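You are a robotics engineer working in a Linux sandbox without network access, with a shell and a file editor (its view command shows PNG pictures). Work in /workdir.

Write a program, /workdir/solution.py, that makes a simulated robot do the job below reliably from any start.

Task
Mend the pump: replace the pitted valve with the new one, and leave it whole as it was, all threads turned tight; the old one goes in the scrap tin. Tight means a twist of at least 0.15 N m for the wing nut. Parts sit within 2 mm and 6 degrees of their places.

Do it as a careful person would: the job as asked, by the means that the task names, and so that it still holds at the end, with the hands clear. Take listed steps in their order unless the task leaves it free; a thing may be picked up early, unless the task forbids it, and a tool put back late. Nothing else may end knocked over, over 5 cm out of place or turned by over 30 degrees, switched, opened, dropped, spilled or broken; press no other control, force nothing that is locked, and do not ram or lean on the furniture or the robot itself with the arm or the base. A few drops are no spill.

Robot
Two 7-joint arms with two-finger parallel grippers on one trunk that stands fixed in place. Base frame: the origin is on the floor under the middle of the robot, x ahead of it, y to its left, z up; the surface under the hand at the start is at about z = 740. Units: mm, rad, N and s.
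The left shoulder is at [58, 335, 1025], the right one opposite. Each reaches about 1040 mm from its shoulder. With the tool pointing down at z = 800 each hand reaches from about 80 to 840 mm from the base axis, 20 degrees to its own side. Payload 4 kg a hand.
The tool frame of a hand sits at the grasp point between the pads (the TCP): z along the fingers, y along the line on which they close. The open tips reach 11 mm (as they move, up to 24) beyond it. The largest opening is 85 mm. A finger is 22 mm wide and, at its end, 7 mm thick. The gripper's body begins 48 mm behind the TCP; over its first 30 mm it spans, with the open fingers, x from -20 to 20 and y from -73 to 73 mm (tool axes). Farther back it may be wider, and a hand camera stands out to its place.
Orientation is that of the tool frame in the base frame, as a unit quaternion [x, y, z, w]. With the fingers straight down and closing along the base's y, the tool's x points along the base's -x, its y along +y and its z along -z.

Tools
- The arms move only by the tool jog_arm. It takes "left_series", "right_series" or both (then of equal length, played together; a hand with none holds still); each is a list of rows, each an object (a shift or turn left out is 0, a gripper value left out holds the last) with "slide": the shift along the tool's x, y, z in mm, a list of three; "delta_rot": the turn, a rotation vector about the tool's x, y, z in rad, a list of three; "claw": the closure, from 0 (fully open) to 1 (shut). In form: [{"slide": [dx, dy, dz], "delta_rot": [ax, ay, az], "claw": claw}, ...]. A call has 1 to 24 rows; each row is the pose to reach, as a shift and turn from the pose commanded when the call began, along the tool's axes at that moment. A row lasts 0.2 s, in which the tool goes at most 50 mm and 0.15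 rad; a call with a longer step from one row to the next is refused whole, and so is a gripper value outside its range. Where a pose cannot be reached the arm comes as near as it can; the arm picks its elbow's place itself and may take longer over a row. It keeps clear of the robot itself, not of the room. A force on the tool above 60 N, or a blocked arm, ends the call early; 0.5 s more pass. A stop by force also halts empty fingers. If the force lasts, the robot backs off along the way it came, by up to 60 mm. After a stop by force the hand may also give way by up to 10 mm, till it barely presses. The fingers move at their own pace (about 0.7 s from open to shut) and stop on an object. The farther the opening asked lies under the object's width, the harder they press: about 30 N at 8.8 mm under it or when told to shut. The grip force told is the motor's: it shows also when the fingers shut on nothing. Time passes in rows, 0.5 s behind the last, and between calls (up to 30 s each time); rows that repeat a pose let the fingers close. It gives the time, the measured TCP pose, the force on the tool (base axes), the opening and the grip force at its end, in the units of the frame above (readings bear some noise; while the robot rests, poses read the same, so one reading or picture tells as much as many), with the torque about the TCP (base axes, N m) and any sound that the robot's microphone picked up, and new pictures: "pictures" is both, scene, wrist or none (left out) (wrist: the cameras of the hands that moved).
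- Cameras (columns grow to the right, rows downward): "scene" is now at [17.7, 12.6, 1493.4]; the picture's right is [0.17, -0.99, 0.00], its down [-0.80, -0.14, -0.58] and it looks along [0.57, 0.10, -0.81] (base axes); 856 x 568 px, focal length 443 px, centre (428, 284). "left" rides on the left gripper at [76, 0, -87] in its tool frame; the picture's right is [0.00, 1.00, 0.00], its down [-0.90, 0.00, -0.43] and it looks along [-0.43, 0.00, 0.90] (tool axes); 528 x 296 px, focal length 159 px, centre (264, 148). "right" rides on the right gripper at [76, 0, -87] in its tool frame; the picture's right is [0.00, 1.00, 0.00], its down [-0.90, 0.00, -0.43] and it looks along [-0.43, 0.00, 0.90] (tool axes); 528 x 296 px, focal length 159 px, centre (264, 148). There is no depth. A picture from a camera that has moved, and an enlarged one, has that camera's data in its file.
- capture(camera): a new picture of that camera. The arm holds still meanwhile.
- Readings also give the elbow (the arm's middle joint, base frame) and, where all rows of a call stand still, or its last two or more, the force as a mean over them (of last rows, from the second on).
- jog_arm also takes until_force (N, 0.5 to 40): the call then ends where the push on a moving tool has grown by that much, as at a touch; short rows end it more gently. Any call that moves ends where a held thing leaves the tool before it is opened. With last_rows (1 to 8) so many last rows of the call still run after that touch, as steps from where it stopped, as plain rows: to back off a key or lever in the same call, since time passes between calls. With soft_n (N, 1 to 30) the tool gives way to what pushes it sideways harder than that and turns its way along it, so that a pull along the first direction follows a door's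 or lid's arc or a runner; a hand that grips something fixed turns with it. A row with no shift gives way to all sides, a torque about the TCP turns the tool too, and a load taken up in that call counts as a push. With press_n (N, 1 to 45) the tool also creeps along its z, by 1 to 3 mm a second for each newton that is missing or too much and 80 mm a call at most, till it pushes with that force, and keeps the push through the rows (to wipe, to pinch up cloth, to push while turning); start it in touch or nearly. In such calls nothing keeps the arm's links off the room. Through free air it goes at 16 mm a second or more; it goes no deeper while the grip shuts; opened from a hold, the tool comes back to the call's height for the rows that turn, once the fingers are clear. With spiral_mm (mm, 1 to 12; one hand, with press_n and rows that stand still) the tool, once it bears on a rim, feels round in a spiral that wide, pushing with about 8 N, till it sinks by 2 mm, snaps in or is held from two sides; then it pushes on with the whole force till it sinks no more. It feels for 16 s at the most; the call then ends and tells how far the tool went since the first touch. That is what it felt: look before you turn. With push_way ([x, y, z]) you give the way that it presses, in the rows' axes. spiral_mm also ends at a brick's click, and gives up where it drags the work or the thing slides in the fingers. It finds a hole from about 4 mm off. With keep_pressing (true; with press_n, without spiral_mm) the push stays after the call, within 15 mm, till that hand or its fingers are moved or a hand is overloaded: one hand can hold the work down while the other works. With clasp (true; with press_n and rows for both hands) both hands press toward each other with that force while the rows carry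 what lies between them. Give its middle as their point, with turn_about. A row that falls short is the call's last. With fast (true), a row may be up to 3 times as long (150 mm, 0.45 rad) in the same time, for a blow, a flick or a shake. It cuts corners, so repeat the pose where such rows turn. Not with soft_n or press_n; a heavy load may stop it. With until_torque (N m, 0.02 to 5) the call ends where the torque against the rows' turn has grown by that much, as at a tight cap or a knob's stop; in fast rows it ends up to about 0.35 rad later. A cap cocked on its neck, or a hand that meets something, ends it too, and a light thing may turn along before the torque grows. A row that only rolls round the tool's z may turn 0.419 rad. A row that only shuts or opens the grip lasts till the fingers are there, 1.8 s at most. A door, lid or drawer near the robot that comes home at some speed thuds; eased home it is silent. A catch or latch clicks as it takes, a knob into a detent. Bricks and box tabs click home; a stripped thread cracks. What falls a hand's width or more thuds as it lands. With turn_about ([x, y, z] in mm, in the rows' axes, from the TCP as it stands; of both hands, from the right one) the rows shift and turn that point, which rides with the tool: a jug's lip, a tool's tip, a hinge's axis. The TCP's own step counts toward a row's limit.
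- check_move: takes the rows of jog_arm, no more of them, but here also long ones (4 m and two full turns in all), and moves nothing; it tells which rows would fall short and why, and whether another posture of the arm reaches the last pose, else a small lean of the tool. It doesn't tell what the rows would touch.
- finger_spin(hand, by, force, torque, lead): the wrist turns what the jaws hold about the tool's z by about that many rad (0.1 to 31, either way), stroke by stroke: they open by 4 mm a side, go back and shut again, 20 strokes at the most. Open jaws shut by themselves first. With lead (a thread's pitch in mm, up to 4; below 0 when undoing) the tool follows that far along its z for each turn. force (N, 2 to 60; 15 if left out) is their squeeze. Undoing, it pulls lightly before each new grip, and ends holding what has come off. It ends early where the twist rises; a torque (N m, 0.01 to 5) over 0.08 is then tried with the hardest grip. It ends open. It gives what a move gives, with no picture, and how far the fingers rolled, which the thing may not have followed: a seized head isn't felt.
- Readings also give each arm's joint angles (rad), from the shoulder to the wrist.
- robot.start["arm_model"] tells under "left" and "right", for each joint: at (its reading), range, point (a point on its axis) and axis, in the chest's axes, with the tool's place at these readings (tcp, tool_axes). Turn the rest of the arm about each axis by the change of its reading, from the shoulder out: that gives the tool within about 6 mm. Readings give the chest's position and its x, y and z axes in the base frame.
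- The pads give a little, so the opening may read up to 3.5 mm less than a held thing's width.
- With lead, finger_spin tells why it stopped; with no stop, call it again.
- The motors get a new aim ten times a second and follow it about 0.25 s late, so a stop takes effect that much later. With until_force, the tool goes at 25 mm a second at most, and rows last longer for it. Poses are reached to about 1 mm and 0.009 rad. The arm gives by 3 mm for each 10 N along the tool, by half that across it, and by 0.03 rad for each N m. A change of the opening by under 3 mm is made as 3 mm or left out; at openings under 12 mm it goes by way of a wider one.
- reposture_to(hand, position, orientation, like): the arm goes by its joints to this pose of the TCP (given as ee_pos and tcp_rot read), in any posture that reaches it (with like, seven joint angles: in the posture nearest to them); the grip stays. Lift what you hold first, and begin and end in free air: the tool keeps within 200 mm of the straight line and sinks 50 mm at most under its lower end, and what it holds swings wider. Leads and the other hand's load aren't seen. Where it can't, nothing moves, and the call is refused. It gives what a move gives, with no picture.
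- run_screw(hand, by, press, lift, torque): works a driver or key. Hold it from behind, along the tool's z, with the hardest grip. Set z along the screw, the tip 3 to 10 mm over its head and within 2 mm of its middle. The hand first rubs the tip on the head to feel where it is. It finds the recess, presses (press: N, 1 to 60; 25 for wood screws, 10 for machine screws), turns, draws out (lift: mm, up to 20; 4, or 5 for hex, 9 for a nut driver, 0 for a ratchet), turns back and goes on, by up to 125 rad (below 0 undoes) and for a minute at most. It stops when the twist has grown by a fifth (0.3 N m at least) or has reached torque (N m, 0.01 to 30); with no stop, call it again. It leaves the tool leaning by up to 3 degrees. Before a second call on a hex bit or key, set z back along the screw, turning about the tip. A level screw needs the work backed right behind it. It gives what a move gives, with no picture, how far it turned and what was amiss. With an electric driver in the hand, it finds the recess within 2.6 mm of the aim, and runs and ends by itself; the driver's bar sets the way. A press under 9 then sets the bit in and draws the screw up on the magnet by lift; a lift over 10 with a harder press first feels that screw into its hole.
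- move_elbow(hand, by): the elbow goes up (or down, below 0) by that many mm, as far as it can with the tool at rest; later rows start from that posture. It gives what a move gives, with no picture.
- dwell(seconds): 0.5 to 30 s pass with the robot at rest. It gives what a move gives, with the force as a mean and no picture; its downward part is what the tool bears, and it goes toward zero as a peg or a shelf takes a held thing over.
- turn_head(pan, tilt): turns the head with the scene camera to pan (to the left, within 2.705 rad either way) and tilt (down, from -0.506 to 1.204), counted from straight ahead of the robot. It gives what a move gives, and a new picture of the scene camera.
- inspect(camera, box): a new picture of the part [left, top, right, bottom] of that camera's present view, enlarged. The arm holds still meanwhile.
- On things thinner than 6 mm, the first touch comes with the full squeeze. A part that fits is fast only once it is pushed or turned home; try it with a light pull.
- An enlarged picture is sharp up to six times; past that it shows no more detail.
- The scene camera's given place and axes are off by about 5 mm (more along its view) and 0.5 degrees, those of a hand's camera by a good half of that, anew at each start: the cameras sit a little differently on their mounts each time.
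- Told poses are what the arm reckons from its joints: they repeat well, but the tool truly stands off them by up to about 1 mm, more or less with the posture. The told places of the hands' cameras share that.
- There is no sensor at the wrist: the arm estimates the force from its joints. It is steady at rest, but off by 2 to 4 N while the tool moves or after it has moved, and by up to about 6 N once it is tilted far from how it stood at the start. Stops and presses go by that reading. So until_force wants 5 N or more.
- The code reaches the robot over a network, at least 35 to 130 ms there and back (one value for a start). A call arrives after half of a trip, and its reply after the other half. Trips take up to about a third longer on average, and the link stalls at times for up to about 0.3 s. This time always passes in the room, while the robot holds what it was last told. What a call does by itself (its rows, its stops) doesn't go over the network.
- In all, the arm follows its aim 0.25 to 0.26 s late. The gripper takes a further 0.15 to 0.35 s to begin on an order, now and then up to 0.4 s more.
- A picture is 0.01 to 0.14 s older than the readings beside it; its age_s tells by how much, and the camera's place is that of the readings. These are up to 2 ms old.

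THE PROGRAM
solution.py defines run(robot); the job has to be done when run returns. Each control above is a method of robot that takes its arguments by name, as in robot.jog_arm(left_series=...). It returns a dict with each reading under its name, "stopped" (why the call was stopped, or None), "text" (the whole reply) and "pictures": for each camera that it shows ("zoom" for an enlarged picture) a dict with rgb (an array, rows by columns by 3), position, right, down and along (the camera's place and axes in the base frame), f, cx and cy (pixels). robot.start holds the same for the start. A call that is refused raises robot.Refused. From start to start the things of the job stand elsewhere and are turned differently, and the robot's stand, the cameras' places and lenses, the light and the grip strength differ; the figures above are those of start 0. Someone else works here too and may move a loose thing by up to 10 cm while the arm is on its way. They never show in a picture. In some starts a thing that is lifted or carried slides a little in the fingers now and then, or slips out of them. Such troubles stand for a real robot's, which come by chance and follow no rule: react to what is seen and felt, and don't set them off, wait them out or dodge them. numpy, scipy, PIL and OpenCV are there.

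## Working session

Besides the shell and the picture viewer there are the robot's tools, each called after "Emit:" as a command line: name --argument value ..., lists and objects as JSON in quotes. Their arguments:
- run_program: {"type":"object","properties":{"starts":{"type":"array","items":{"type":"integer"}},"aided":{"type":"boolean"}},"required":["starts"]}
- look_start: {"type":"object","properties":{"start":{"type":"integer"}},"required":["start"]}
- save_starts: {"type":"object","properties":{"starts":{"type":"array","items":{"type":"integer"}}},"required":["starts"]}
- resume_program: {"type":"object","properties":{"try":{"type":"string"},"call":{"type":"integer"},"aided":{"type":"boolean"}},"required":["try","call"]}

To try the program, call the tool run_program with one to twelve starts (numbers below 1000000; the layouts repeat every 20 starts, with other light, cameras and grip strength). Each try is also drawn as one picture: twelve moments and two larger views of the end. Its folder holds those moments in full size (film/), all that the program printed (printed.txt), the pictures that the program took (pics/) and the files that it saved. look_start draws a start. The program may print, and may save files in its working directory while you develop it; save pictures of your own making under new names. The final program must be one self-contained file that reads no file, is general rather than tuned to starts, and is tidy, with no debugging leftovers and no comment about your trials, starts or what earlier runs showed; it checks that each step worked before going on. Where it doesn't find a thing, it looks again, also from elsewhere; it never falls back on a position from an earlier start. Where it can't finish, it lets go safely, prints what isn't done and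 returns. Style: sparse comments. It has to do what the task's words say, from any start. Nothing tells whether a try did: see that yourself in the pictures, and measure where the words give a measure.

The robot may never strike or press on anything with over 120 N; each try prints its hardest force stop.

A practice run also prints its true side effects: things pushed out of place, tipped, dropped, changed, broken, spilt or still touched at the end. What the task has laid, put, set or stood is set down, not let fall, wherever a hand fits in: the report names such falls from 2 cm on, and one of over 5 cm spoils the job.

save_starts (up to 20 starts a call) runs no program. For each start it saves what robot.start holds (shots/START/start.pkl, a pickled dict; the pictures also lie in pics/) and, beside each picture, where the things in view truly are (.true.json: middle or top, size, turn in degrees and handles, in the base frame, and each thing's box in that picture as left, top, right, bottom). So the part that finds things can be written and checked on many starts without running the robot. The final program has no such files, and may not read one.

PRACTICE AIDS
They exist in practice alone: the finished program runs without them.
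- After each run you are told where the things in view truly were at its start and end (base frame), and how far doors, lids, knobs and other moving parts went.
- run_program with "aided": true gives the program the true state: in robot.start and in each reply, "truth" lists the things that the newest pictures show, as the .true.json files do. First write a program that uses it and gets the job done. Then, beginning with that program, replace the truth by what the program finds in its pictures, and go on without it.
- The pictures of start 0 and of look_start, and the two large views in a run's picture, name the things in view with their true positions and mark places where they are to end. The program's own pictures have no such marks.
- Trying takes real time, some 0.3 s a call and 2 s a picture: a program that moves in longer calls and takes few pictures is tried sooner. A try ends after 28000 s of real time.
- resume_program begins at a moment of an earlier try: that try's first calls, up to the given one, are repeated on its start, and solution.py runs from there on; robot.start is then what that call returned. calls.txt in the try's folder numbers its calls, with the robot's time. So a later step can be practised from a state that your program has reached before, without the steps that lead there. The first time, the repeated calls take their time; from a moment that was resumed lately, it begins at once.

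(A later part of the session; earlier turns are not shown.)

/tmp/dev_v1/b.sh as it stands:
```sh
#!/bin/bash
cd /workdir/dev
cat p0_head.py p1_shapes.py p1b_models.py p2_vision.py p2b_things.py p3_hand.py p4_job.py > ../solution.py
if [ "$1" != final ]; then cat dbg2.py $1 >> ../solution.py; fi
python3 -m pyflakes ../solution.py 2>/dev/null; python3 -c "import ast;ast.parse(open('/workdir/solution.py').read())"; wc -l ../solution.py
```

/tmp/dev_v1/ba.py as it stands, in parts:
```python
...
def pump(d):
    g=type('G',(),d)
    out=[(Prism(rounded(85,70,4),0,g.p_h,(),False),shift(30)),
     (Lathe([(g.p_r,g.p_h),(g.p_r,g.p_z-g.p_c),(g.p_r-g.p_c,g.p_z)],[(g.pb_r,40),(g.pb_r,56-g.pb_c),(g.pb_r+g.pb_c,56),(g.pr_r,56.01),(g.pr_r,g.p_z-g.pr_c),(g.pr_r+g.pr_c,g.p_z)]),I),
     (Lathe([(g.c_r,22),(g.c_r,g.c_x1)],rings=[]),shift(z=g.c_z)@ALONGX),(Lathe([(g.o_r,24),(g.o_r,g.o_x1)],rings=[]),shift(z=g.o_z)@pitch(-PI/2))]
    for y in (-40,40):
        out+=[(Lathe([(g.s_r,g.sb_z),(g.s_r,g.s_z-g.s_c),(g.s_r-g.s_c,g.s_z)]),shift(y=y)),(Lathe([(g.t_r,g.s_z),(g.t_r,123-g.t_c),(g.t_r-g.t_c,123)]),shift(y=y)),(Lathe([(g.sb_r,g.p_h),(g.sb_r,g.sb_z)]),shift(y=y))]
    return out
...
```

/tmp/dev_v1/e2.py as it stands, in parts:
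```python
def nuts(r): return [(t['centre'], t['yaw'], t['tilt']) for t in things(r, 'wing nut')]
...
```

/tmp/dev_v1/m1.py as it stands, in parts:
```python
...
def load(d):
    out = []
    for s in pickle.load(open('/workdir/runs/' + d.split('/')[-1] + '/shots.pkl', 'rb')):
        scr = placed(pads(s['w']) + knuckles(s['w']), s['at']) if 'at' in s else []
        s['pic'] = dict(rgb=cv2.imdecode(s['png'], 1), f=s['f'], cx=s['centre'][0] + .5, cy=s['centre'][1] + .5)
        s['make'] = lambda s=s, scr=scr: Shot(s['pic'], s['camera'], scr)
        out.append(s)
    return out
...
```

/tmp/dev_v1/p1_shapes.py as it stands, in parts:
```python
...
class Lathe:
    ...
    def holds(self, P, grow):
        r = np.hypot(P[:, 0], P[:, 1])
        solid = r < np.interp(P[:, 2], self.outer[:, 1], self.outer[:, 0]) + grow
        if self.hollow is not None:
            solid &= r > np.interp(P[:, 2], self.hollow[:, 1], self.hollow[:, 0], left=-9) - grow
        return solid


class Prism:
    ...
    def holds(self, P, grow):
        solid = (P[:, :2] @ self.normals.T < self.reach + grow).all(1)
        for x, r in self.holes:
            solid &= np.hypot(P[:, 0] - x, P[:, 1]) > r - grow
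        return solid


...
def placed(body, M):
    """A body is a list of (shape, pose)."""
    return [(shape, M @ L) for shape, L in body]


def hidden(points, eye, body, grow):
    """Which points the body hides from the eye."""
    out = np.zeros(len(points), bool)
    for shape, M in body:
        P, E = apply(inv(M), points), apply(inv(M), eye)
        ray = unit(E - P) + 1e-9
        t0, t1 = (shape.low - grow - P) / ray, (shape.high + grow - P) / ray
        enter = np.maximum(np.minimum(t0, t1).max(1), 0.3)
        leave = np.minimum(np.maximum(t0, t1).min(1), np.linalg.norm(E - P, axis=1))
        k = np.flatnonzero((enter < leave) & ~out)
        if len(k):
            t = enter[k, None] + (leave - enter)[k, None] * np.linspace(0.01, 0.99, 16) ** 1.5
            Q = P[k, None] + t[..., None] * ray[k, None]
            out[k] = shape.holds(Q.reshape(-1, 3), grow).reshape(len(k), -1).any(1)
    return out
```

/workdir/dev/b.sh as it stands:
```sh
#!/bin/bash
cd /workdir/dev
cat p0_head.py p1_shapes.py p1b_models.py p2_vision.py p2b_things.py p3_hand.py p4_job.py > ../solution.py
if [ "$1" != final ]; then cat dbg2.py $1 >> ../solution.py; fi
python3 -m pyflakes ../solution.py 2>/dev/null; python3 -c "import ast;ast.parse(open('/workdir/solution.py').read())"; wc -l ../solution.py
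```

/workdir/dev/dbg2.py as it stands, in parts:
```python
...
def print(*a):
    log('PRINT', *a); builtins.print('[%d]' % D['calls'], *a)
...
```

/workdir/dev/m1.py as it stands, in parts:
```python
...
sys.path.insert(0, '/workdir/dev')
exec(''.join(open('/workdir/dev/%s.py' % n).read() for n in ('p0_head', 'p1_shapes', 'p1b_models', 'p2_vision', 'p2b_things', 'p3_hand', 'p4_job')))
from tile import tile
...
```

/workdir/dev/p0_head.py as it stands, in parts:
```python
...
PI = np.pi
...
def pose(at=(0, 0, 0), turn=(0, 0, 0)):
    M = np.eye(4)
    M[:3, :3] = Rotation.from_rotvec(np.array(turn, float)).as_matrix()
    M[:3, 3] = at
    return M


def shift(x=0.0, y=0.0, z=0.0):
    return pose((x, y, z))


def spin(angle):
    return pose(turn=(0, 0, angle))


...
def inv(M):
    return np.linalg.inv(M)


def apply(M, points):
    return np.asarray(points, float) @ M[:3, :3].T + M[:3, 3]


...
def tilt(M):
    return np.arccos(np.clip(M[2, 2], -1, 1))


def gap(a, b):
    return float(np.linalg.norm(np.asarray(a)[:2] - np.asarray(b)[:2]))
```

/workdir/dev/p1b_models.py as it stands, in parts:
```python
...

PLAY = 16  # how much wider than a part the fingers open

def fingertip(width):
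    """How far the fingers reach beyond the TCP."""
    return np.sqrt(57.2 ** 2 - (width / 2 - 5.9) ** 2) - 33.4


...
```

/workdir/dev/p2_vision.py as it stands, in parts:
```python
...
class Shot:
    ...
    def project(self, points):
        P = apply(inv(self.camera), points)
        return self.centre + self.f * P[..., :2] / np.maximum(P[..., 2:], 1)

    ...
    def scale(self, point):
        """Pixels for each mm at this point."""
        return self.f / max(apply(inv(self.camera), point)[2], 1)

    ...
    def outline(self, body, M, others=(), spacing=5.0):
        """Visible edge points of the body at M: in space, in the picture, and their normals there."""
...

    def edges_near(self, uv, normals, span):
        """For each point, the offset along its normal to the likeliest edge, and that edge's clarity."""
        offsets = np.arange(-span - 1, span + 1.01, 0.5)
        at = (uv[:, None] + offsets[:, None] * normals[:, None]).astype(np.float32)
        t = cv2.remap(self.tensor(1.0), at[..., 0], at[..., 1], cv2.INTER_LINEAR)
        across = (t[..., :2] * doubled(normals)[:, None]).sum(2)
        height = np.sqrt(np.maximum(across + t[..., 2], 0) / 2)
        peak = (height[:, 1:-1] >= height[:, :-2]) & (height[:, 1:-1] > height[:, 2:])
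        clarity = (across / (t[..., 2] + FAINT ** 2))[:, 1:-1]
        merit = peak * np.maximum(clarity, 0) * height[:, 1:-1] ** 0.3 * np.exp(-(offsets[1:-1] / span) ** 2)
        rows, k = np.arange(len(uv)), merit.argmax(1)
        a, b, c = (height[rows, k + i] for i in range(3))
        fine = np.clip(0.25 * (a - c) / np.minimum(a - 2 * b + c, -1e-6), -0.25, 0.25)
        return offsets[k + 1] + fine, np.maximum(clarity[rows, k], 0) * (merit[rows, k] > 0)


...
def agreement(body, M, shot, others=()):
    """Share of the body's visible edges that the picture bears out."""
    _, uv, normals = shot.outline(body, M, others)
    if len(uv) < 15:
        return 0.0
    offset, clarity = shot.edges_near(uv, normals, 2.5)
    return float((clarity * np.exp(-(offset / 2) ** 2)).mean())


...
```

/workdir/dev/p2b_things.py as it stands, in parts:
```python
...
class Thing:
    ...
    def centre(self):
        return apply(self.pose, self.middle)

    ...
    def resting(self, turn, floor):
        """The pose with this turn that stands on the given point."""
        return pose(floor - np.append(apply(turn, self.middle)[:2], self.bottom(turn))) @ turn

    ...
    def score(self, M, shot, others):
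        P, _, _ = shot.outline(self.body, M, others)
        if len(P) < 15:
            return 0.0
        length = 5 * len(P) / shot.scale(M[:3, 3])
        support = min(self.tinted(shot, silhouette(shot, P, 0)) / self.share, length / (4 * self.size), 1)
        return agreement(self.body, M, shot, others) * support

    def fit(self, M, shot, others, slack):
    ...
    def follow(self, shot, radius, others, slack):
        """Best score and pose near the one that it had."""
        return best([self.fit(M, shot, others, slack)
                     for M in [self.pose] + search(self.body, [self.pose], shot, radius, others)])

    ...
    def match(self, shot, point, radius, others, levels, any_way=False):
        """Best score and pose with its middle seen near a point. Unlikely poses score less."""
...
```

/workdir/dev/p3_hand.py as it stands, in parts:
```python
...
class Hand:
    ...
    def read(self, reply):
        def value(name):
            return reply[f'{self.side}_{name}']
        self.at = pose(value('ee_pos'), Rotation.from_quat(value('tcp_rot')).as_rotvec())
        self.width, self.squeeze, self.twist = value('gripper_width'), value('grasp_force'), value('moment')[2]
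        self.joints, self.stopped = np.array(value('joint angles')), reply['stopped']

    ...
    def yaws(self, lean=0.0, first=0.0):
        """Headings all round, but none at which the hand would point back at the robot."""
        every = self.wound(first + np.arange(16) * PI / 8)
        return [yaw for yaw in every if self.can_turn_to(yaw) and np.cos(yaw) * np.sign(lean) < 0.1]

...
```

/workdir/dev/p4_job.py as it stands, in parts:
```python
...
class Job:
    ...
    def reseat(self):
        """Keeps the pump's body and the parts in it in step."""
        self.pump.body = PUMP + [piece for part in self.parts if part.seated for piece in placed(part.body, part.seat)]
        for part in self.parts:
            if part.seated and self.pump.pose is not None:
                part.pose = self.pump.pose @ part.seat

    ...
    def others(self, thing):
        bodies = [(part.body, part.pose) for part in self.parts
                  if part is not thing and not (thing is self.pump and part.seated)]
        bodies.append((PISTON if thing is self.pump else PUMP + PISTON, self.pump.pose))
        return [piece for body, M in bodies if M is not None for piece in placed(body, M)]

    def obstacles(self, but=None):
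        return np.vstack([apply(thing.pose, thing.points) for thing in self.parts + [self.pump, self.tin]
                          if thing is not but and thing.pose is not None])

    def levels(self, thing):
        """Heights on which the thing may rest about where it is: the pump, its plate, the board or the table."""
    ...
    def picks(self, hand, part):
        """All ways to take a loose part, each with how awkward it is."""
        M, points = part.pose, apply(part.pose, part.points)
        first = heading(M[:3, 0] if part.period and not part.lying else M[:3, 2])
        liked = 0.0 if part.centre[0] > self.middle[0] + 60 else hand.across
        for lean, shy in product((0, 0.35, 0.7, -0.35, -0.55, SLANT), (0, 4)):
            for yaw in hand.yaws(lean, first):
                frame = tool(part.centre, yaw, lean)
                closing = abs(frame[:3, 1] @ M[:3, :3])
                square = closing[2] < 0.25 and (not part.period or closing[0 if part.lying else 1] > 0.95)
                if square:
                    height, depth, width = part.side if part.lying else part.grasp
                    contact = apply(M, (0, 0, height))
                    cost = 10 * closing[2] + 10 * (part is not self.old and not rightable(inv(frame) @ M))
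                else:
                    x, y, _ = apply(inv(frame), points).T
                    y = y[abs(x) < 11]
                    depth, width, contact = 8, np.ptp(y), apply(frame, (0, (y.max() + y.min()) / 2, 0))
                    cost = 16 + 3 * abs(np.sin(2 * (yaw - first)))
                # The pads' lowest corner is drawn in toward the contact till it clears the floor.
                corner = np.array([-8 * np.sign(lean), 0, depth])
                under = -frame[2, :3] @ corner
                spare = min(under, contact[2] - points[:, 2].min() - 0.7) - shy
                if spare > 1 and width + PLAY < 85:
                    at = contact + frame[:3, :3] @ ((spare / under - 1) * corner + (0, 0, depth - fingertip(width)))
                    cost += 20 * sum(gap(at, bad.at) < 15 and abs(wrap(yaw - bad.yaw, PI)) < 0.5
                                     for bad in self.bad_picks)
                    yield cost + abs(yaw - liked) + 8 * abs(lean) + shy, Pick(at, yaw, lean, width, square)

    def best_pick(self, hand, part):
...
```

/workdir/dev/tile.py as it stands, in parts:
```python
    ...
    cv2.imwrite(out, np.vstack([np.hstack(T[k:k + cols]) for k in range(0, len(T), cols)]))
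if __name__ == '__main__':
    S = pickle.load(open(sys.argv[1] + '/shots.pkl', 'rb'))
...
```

```bash
cd /workdir && cat > /tmp/p2.py <<'EOF'
src = ''.join(open('/workdir/dev/%s.py' % n).read() for n in ('p0_head', 'p1_shapes', 'p1b_models', 'p2_vision', 'p2b_things', 'p3_hand', 'p4_job'))
import sys, pickle, time
from multiprocessing import Pool
V = {'base': [], 'play8': [('PLAY = 16', 'PLAY = 8')], 'lean1': [('(0, 0.35, 0.7, -0.35', '(0, 0.35, 0.7, 1.05, -0.35')],
     'x+': [('(0, 0, depth - fingertip(width))', '(7, 0, depth - fingertip(width))')], 'x-': [('(0, 0, depth - fingertip(width))', '(-7, 0, depth - fingertip(width))')],
     'anyyaw': [('np.cos(yaw) * np.sign(lean) < 0.1', 'np.cos(yaw) * np.sign(lean) < 0.75')]}
def one(v):
    s = src
    for a, b in V[v]:
        assert a in s; s = s.replace(a, b)
    G = {}; exec(s, G); globals().update({k: x for k, x in G.items() if not k.startswith('__')})
    class Rb:
        start = pickle.load(open('/workdir/shots/0/start.pkl','rb'))
        def check_move(self, **k): return dict(text='ok')
    job = Job(Rb()); job.pump.pose = shift(565, 0, 755); job.middle = job.pump.pose[:3,3].copy()
    job.tin.pose = shift(630,-175,755) @ spin(PI/2)
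    rng = np.random.default_rng(0); out = {}
    for part, off in ((job.nuts[0], []), (job.vessel, job.nuts + [job.bar]), (job.new, job.nuts + [job.bar, job.vessel, job.old])):
        for p in job.parts: p.seated, p.pose = p not in off and p is not part and p is not job.new, None
        job.reseat(); res = []
        while len(res) < 30:
            part.pose = None; pts = job.obstacles(); pts = np.vstack([pts[pts[:,2] > 767] - (0,0,z) for z in (0,10,20,30,45,60)]); pts = pts[pts[:,2] > 767]
            part.pose = part.resting(spin(rng.uniform(0, 7)) @ part.rests[rng.integers(2)], job.middle + (rng.uniform(-50, 70), rng.uniform(-62, 62), 10))
            P = apply(part.pose, part.points)
            if np.linalg.norm(P[::3,None] - pts[None,::2], axis=2).min() < 3 or gap(part.centre, job.middle) < 30 or (abs(part.centre[1]) < 18 and part.centre[0] > 565): continue
            ok = 0
            for hand in job.hands:
                try: job.best_pick(hand, part); ok = 1; break
                except Trouble: pass
            res.append(ok)
        out[part.name] = res
    return out
if __name__ == '__main__':
    with Pool(2, maxtasksperchild=1) as p: R = dict(zip(V, p.map(one, list(V), 1)))
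    for n in R['base']:
        print(n)
        for v in V: print('  %-7s %s %d' % (v, ''.join(map(str, R[v][n])), sum(R[v][n])))
        print('  any', sum(any(R[v][n][i] for v in V) for i in range(30)))
EOF
time python3 /tmp/p2.py
```

```text
left wing nut
  base    111110110101110101011101011100 20
  play8   111110110101110111011101011100 21
  lean1   111110110101110111011101011100 21
  x+      111110110101110101001101111100 20
  x-      111110110101110111011101011100 21
  anyyaw  111111110111110111011101111100 24
  any 24
air vessel
  base    010111111100100111101111111111 23
  play8   010111111101100111101111111111 24
  lean1   011111111110100111101111111111 25
  x+      011111111110111111101111111111 27
  x-      011111111110111111101111111111 27
  anyyaw  011111111100110111101111111111 25
  any 28
new valve
  base    110111111110111111001010111111 24
  play8   111111111110111111001010111111 25
  lean1   111111111110111111001010111111 25
  x+      111111111110111111001110111111 26
  x-      111111111110111111001110111111 26
  anyyaw  111111111110111111011111111111 28
  any 28
real	3m3.052s
user	5m39.041s
sys	0m3.892s
```

```bash
cd /workdir && sed -i 's/np.cos(yaw) \* np.sign(lean) < 0.1\]/np.cos(yaw) * np.sin(lean) < 0.25]/' dev/p3_hand.py && dev/b.sh && cat > /tmp/p3.py <<'EOF'
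exec(open('/workdir/dev/m1.py').read())
from multiprocessing import Pool
cv2.setNumThreads(1)
class Rb:
    start = pickle.load(open('/workdir/shots/0/start.pkl','rb'))
def setup(s):
    job = Job(Rb())
    for (n, M, seated), t in zip(s['known'], job.parts + [job.pump, job.tin]):
        t.pose, t.seated = M, bool(seated)
    job.middle = job.pump.pose[:3,3].copy(); job.reseat()
    return job
def seat(a):
    d, i = a
    s = load(d)[i]; job = setup(s); sh = s['make'](); out = []
    order = job.nuts + [job.bar, job.vessel, job.old]
    for part in [p for p in order if not p.seated][-2:] + ([job.new] if not job.old.seated and not job.new.seated else []):
        keep = part.pose; part.pose = job.pump.pose @ part.seat
        f = part.follow(sh, 18, job.others(part), (4,4,2,0,0,.1))
        sc, M = part.match(sh, part.centre, 28, job.others(part), job.levels(part), True)
        out.append('%s f%.2f m%.2f %s t%d' % (part.name, f[0], sc, np.round(apply(M, part.middle) - part.centre).astype(int), np.degrees(tilt(M))))
        part.pose = keep
    return '%s %d: %s' % (d[-2:], s['call'], ' | '.join(out))
if __name__ == '__main__':
    todo = [(d, i) for d in sorted(glob.glob('/workdir/runs/025_*'))[:5] for i, s in enumerate(load(d)) if s['tag'] != 'scene' and s['fits'] and s['fits'][0][0] == 'pump' and not s.get('held') and 'known' in s and sum(bool(k[2]) for k in s['known']) < 5]
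    with Pool() as p:
        for r in p.map(seat, todo, 1): print(r)
EOF
time python3 /tmp/p3.py
```

```text
1594 ../solution.py
40 71: left wing nut f0.00 m0.00 [-615  -90 -870] t0
40 126: left wing nut f0.00 m0.00 [-615  -90 -870] t0 | right wing nut f0.06 m0.41 [-14  25 -20] t121
40 145: right wing nut f0.20 m0.39 [ -2  23 -27] t94 | clamp bar f0.16 m0.41 [-29  31 -17] t11
40 165: clamp bar f0.08 m0.17 [ 16 -14  22] t68 | air vessel f0.51 m0.64 [  1   5 -29] t178
42 70: left wing nut f0.00 m0.00 [-466  -40 -869] t0
42 125: left wing nut f0.00 m0.00 [-466  -39 -870] t0 | right wing nut f0.07 m0.41 [-16  23 -20] t116
42 144: right wing nut f0.22 m0.41 [  1  22 -26] t100 | clamp bar f0.11 m0.11 [-25  10  22] t70
42 164: clamp bar f0.12 m0.33 [-13 -31   4] t40 | air vessel f0.50 m0.69 [  3  -3 -22] t147
44 69: left wing nut f0.04 m0.32 [-17 -10 -26] t96
44 123: left wing nut f0.05 m0.37 [-15 -24 -20] t121 | right wing nut f0.00 m0.00 [-665   89 -870] t0
44 142: right wing nut f0.00 m0.00 [-665   89 -870] t0 | clamp bar f0.05 m0.34 [-29 -33 -11] t25
44 161: clamp bar f0.05 m0.32 [-30 -42 -21] t19 | air vessel f0.53 m0.72 [ -2   7 -23] t171
45 70: left wing nut f0.08 m0.31 [-17 -14 -26] t72
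45 124: left wing nut f0.08 m0.37 [-14 -24 -20] t121 | right wing nut f0.00 m0.00 [-566  140 -869] t0
45 143: right wing nut f0.00 m0.00 [-566  140 -869] t0 | clamp bar f0.05 m0.33 [-29 -33 -13] t23
45 162: clamp bar f0.09 m0.37 [-29 -39 -13] t23 | air vessel f0.50 m0.65 [ -5  -3 -21] t150
48 70: left wing nut f0.00 m0.00 [-665  -90 -870] t0
48 124: left wing nut f0.00 m0.00 [-665  -89 -869] t0 | right wing nut f0.12 m0.32 [-16  22 -18] t116
48 143: right wing nut f0.22 m0.26 [ 27  16 -18] t125 | clamp bar f0.10 m0.12 [21  9 23] t68
48 162: clamp bar f0.11 m0.11 [17 10 22] t66 | air vessel f0.50 m0.72 [ -5   5 -22] t151
real	3m38.475s
user	6m52.818s
sys	0m0.973s
```

```bash
cd /workdir && cat > /tmp/p4.py <<'EOF'
exec(open('/tmp/p3.py').read().split("def seat(a)")[0])
def dec(a):
    d, i = a
    s = load(d)[i]; job = setup(s); sh = s['make'](); out = []
    for t in s['truth']:
        c = np.array(t.get('centre', t.get('top')), float)
        if t['name'] in ('grease cup', 'safety valve', 'whistle', 'engine lamp') and (abs(sh.project(c) - sh.size/2) < sh.size/2 - 20).all() and sh.scale(c) > 1.2:
            r = []
            for part in (job.nuts[0], job.vessel, job.new):
                sc, M = part.match(sh, c, 28, [], [755, 742], True); r.append('%.2f' % sc)
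            out.append('%s %s' % (t['name'], ' '.join(r)))
    return '%s %d: %s' % (d[-2:], s['call'], ' | '.join(out)) if out else ''
if __name__ == '__main__':
    todo = [(d, i) for d in ['/workdir/runs/025_start54'] for i, s in enumerate(load(d)) if s['tag'] != 'scene' and 'known' in s and 160 < s['call'] < 200]
    with Pool() as p:
        for r in p.map(dec, todo, 1):
            if r: print(r)
EOF
time python3 /tmp/p4.py
```

```text
54 164: safety valve 0.29 0.42 0.29
54 169: engine lamp 0.42 0.42 0.50 | safety valve 0.37 0.26 0.25
54 183: safety valve 0.34 0.38 0.23 | engine lamp 0.47 0.43 0.41
54 194: safety valve 0.33 0.41 0.25 | engine lamp 0.50 0.42 0.30
real	0m51.637s
user	1m28.958s
sys	0m0.589s
```

```bash
cd /workdir/dev && python3 - <<'EOF'
s = open('p2_vision.py').read()
s = s.replace('''    def edges_near(self, uv, normals, span):''', '''    def bears_out(self, uv, normals):
        """Share of these edge points that the picture shows."""
        if len(uv) < 15:
            return 0.0
        offset, clarity = self.edges_near(uv, normals, 2.5)
        return float((clarity * np.exp(-(offset / 2) ** 2)).mean())

    def edges_near(self, uv, normals, span):''')
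s = s.replace('''    """Share of the body's visible edges that the picture bears out."""
    _, uv, normals = shot.outline(body, M, others)
    if len(uv) < 15:
        return 0.0
    offset, clarity = shot.edges_near(uv, normals, 2.5)
    return float((clarity * np.exp(-(offset / 2) ** 2)).mean())
''', '''    return shot.bears_out(*shot.outline(body, M, others)[1:])


def shows_through(body, M, shot, others):
    """How well the picture shows the edges of other things that the body would hide."""
    P, uv, normals = shot.outline(placed(others, inv(M)), M)
    behind = hidden(P, shot.eye, placed(body, M), -1.0)
    return shot.bears_out(uv[behind], normals[behind]), behind.sum()
''')
open('p2_vision.py', 'w').write(s)
s = open('p1_shapes.py').read()
s = s.replace('''def hidden(points''', '''def inside(points, body, depth):
    out = np.zeros(len(points), bool)
    for shape, M in body:
        P = apply(inv(M), points)
        out |= shape.holds(P, -depth) & (P[:, 2] > shape.low[2] + depth) & (P[:, 2] < shape.high[2] - depth)
    return out


def hidden(points''')
open('p1_shapes.py', 'w').write(s)
EOF
cat > /tmp/p5.py <<'EOF'
exec(open('/tmp/p3.py').read().split("def seat(a)")[0])
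def true(d):
    out = []
    for s in load(d):
        if s['tag'] == 'scene' or 'known' not in s or not s['fits']: continue
        n, sc, M = max(s['fits'], key=lambda f: f[1])
        if n in ('pump', 'scrap tin') or sc < 0.5 or s.get('held'): continue
        job = setup(s); part = [p for p in job.parts if p.name == n][0]; sh = s['make'](); o = job.others(part)
        st, k = shows_through(part.body, M, sh, o)
        out.append((n, part.seated, part.score(M, sh, o), st, k, len(sh.outline(part.body, M, o)[0]), inside(apply(M, part.points), o, 2).mean()))
    return out
def false(d):
    out = []
    for s in load(d):
        if s['tag'] != 'scene' and s['fits'] and s['fits'][0][0] == 'pump' and not s.get('held') and 'known' in s and sum(bool(k[2]) for k in s['known']) == 1:
            job = setup(s); part = job.vessel; part.pose = job.pump.pose @ part.seat; sh = s['make'](); o = job.others(part)
            for sc, M in (part.follow(sh, 18, o, (4,4,2,0,0,.1)), part.match(sh, part.centre, 28, o, job.levels(part), True)):
                out.append('%.2f st %.2f %d/%d in %.2f' % (sc, *shows_through(part.body, M, sh, o), len(sh.outline(part.body, M, o)[0]), inside(apply(M, part.points), o, 2).mean()))
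    return out
if __name__ == '__main__':
    ds = sorted(glob.glob('/workdir/runs/025_*'))
    with Pool() as p:
        R = sum(p.map(true, ds, 1), [])
        for key in sorted({r[:2] for r in R}):
            A = np.array([r[2:] for r in R if r[:2] == key]); print(key, len(A), 'min', A.min(0), 'max', A.max(0))
        for r in p.map(false, ds[:6], 1): print(r)
EOF
time python3 /tmp/p5.py
```

```text
('air vessel', False) 38 min [ 0.5  0.   0.  32.   0. ] max [  0.78   0.15  39.   381.     0.  ]
('air vessel', True) 23 min [  0.67   0.08 387.   283.     0.  ] max [  0.73   0.13 471.   351.     0.14]
('clamp bar', False) 35 min [  0.82   0.     0.   126.     0.  ] max [  0.91   0.     0.   338.     0.  ]
('clamp bar', True) 23 min [  0.84   0.04 191.   146.     0.  ] max [  0.9    0.11 230.   166.     0.  ]
('left wing nut', False) 37 min [ 0.63  0.    0.   18.    0.  ] max [  0.75   0.     6.   313.     0.  ]
('new valve', False) 34 min [  0.65   0.     0.   210.     0.  ] max [  0.84   0.     0.   324.     0.  ]
('new valve', True) 11 min [  0.73   0.02 102.   227.     0.  ] max [  0.8    0.09 112.   272.     0.3 ]
('pitted valve', False) 14 min [  0.59   0.     0.   219.     0.  ] max [  0.68   0.     0.   300.     0.  ]
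('pitted valve', True) 11 min [  0.6    0.04  88.   249.     0.  ] max [  0.65   0.09 114.   280.     0.11]
('right wing nut', False) 37 min [ 0.61  0.    0.   85.    0.  ] max [  0.73   0.     0.   308.     0.  ]
['0.51 st 0.66 145/140 in 0.02', '0.64 st 0.65 177/52 in 0.53']
['0.50 st 0.68 151/141 in 0.00', '0.69 st 0.68 186/71 in 0.35']
['0.53 st 0.76 143/141 in 0.02', '0.72 st 0.76 184/54 in 0.38']
['0.50 st 0.73 146/140 in 0.00', '0.65 st 0.74 178/48 in 0.32']
['0.50 st 0.58 160/141 in 0.07', '0.72 st 0.61 182/52 in 0.30']
['0.51 st 0.55 152/139 in 0.02', '0.67 st 0.56 158/57 in 0.26']
real	0m32.755s
user	1m1.685s
sys	0m0.952s
```

```bash
cd /workdir/dev && python3 - <<'EOF'
s = open('p2_vision.py').read()
s = s.replace("    return shot.bears_out(uv[behind], normals[behind]), behind.sum()\n", "    return shot.bears_out(uv[behind], normals[behind])\n")
open('p2_vision.py', 'w').write(s)
s = open('p1_shapes.py').read()
i, j = s.index('def inside('), s.index('def hidden(')
open('p1_shapes.py', 'w').write(s[:i] + s[j:])
s = open('p2b_things.py').read()
s = s.replace('''        P, _, _ = shot.outline(self.body, M, others)
        if len(P) < 15:''', '''        P, uv, normals = shot.outline(self.body, M, others)
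        if len(P) < 15:''')
s = s.replace('''        return agreement(self.body, M, shot, others) * support
''', '''        score = shot.bears_out(uv, normals) * support
        if score > 0.35 and others:
            score -= max(shows_through(self.body, M, shot, others) - 0.25, 0)
        return score
''')
open('p2b_things.py', 'w').write(s)
EOF
./b.sh
```

```text
1606 ../solution.py
```

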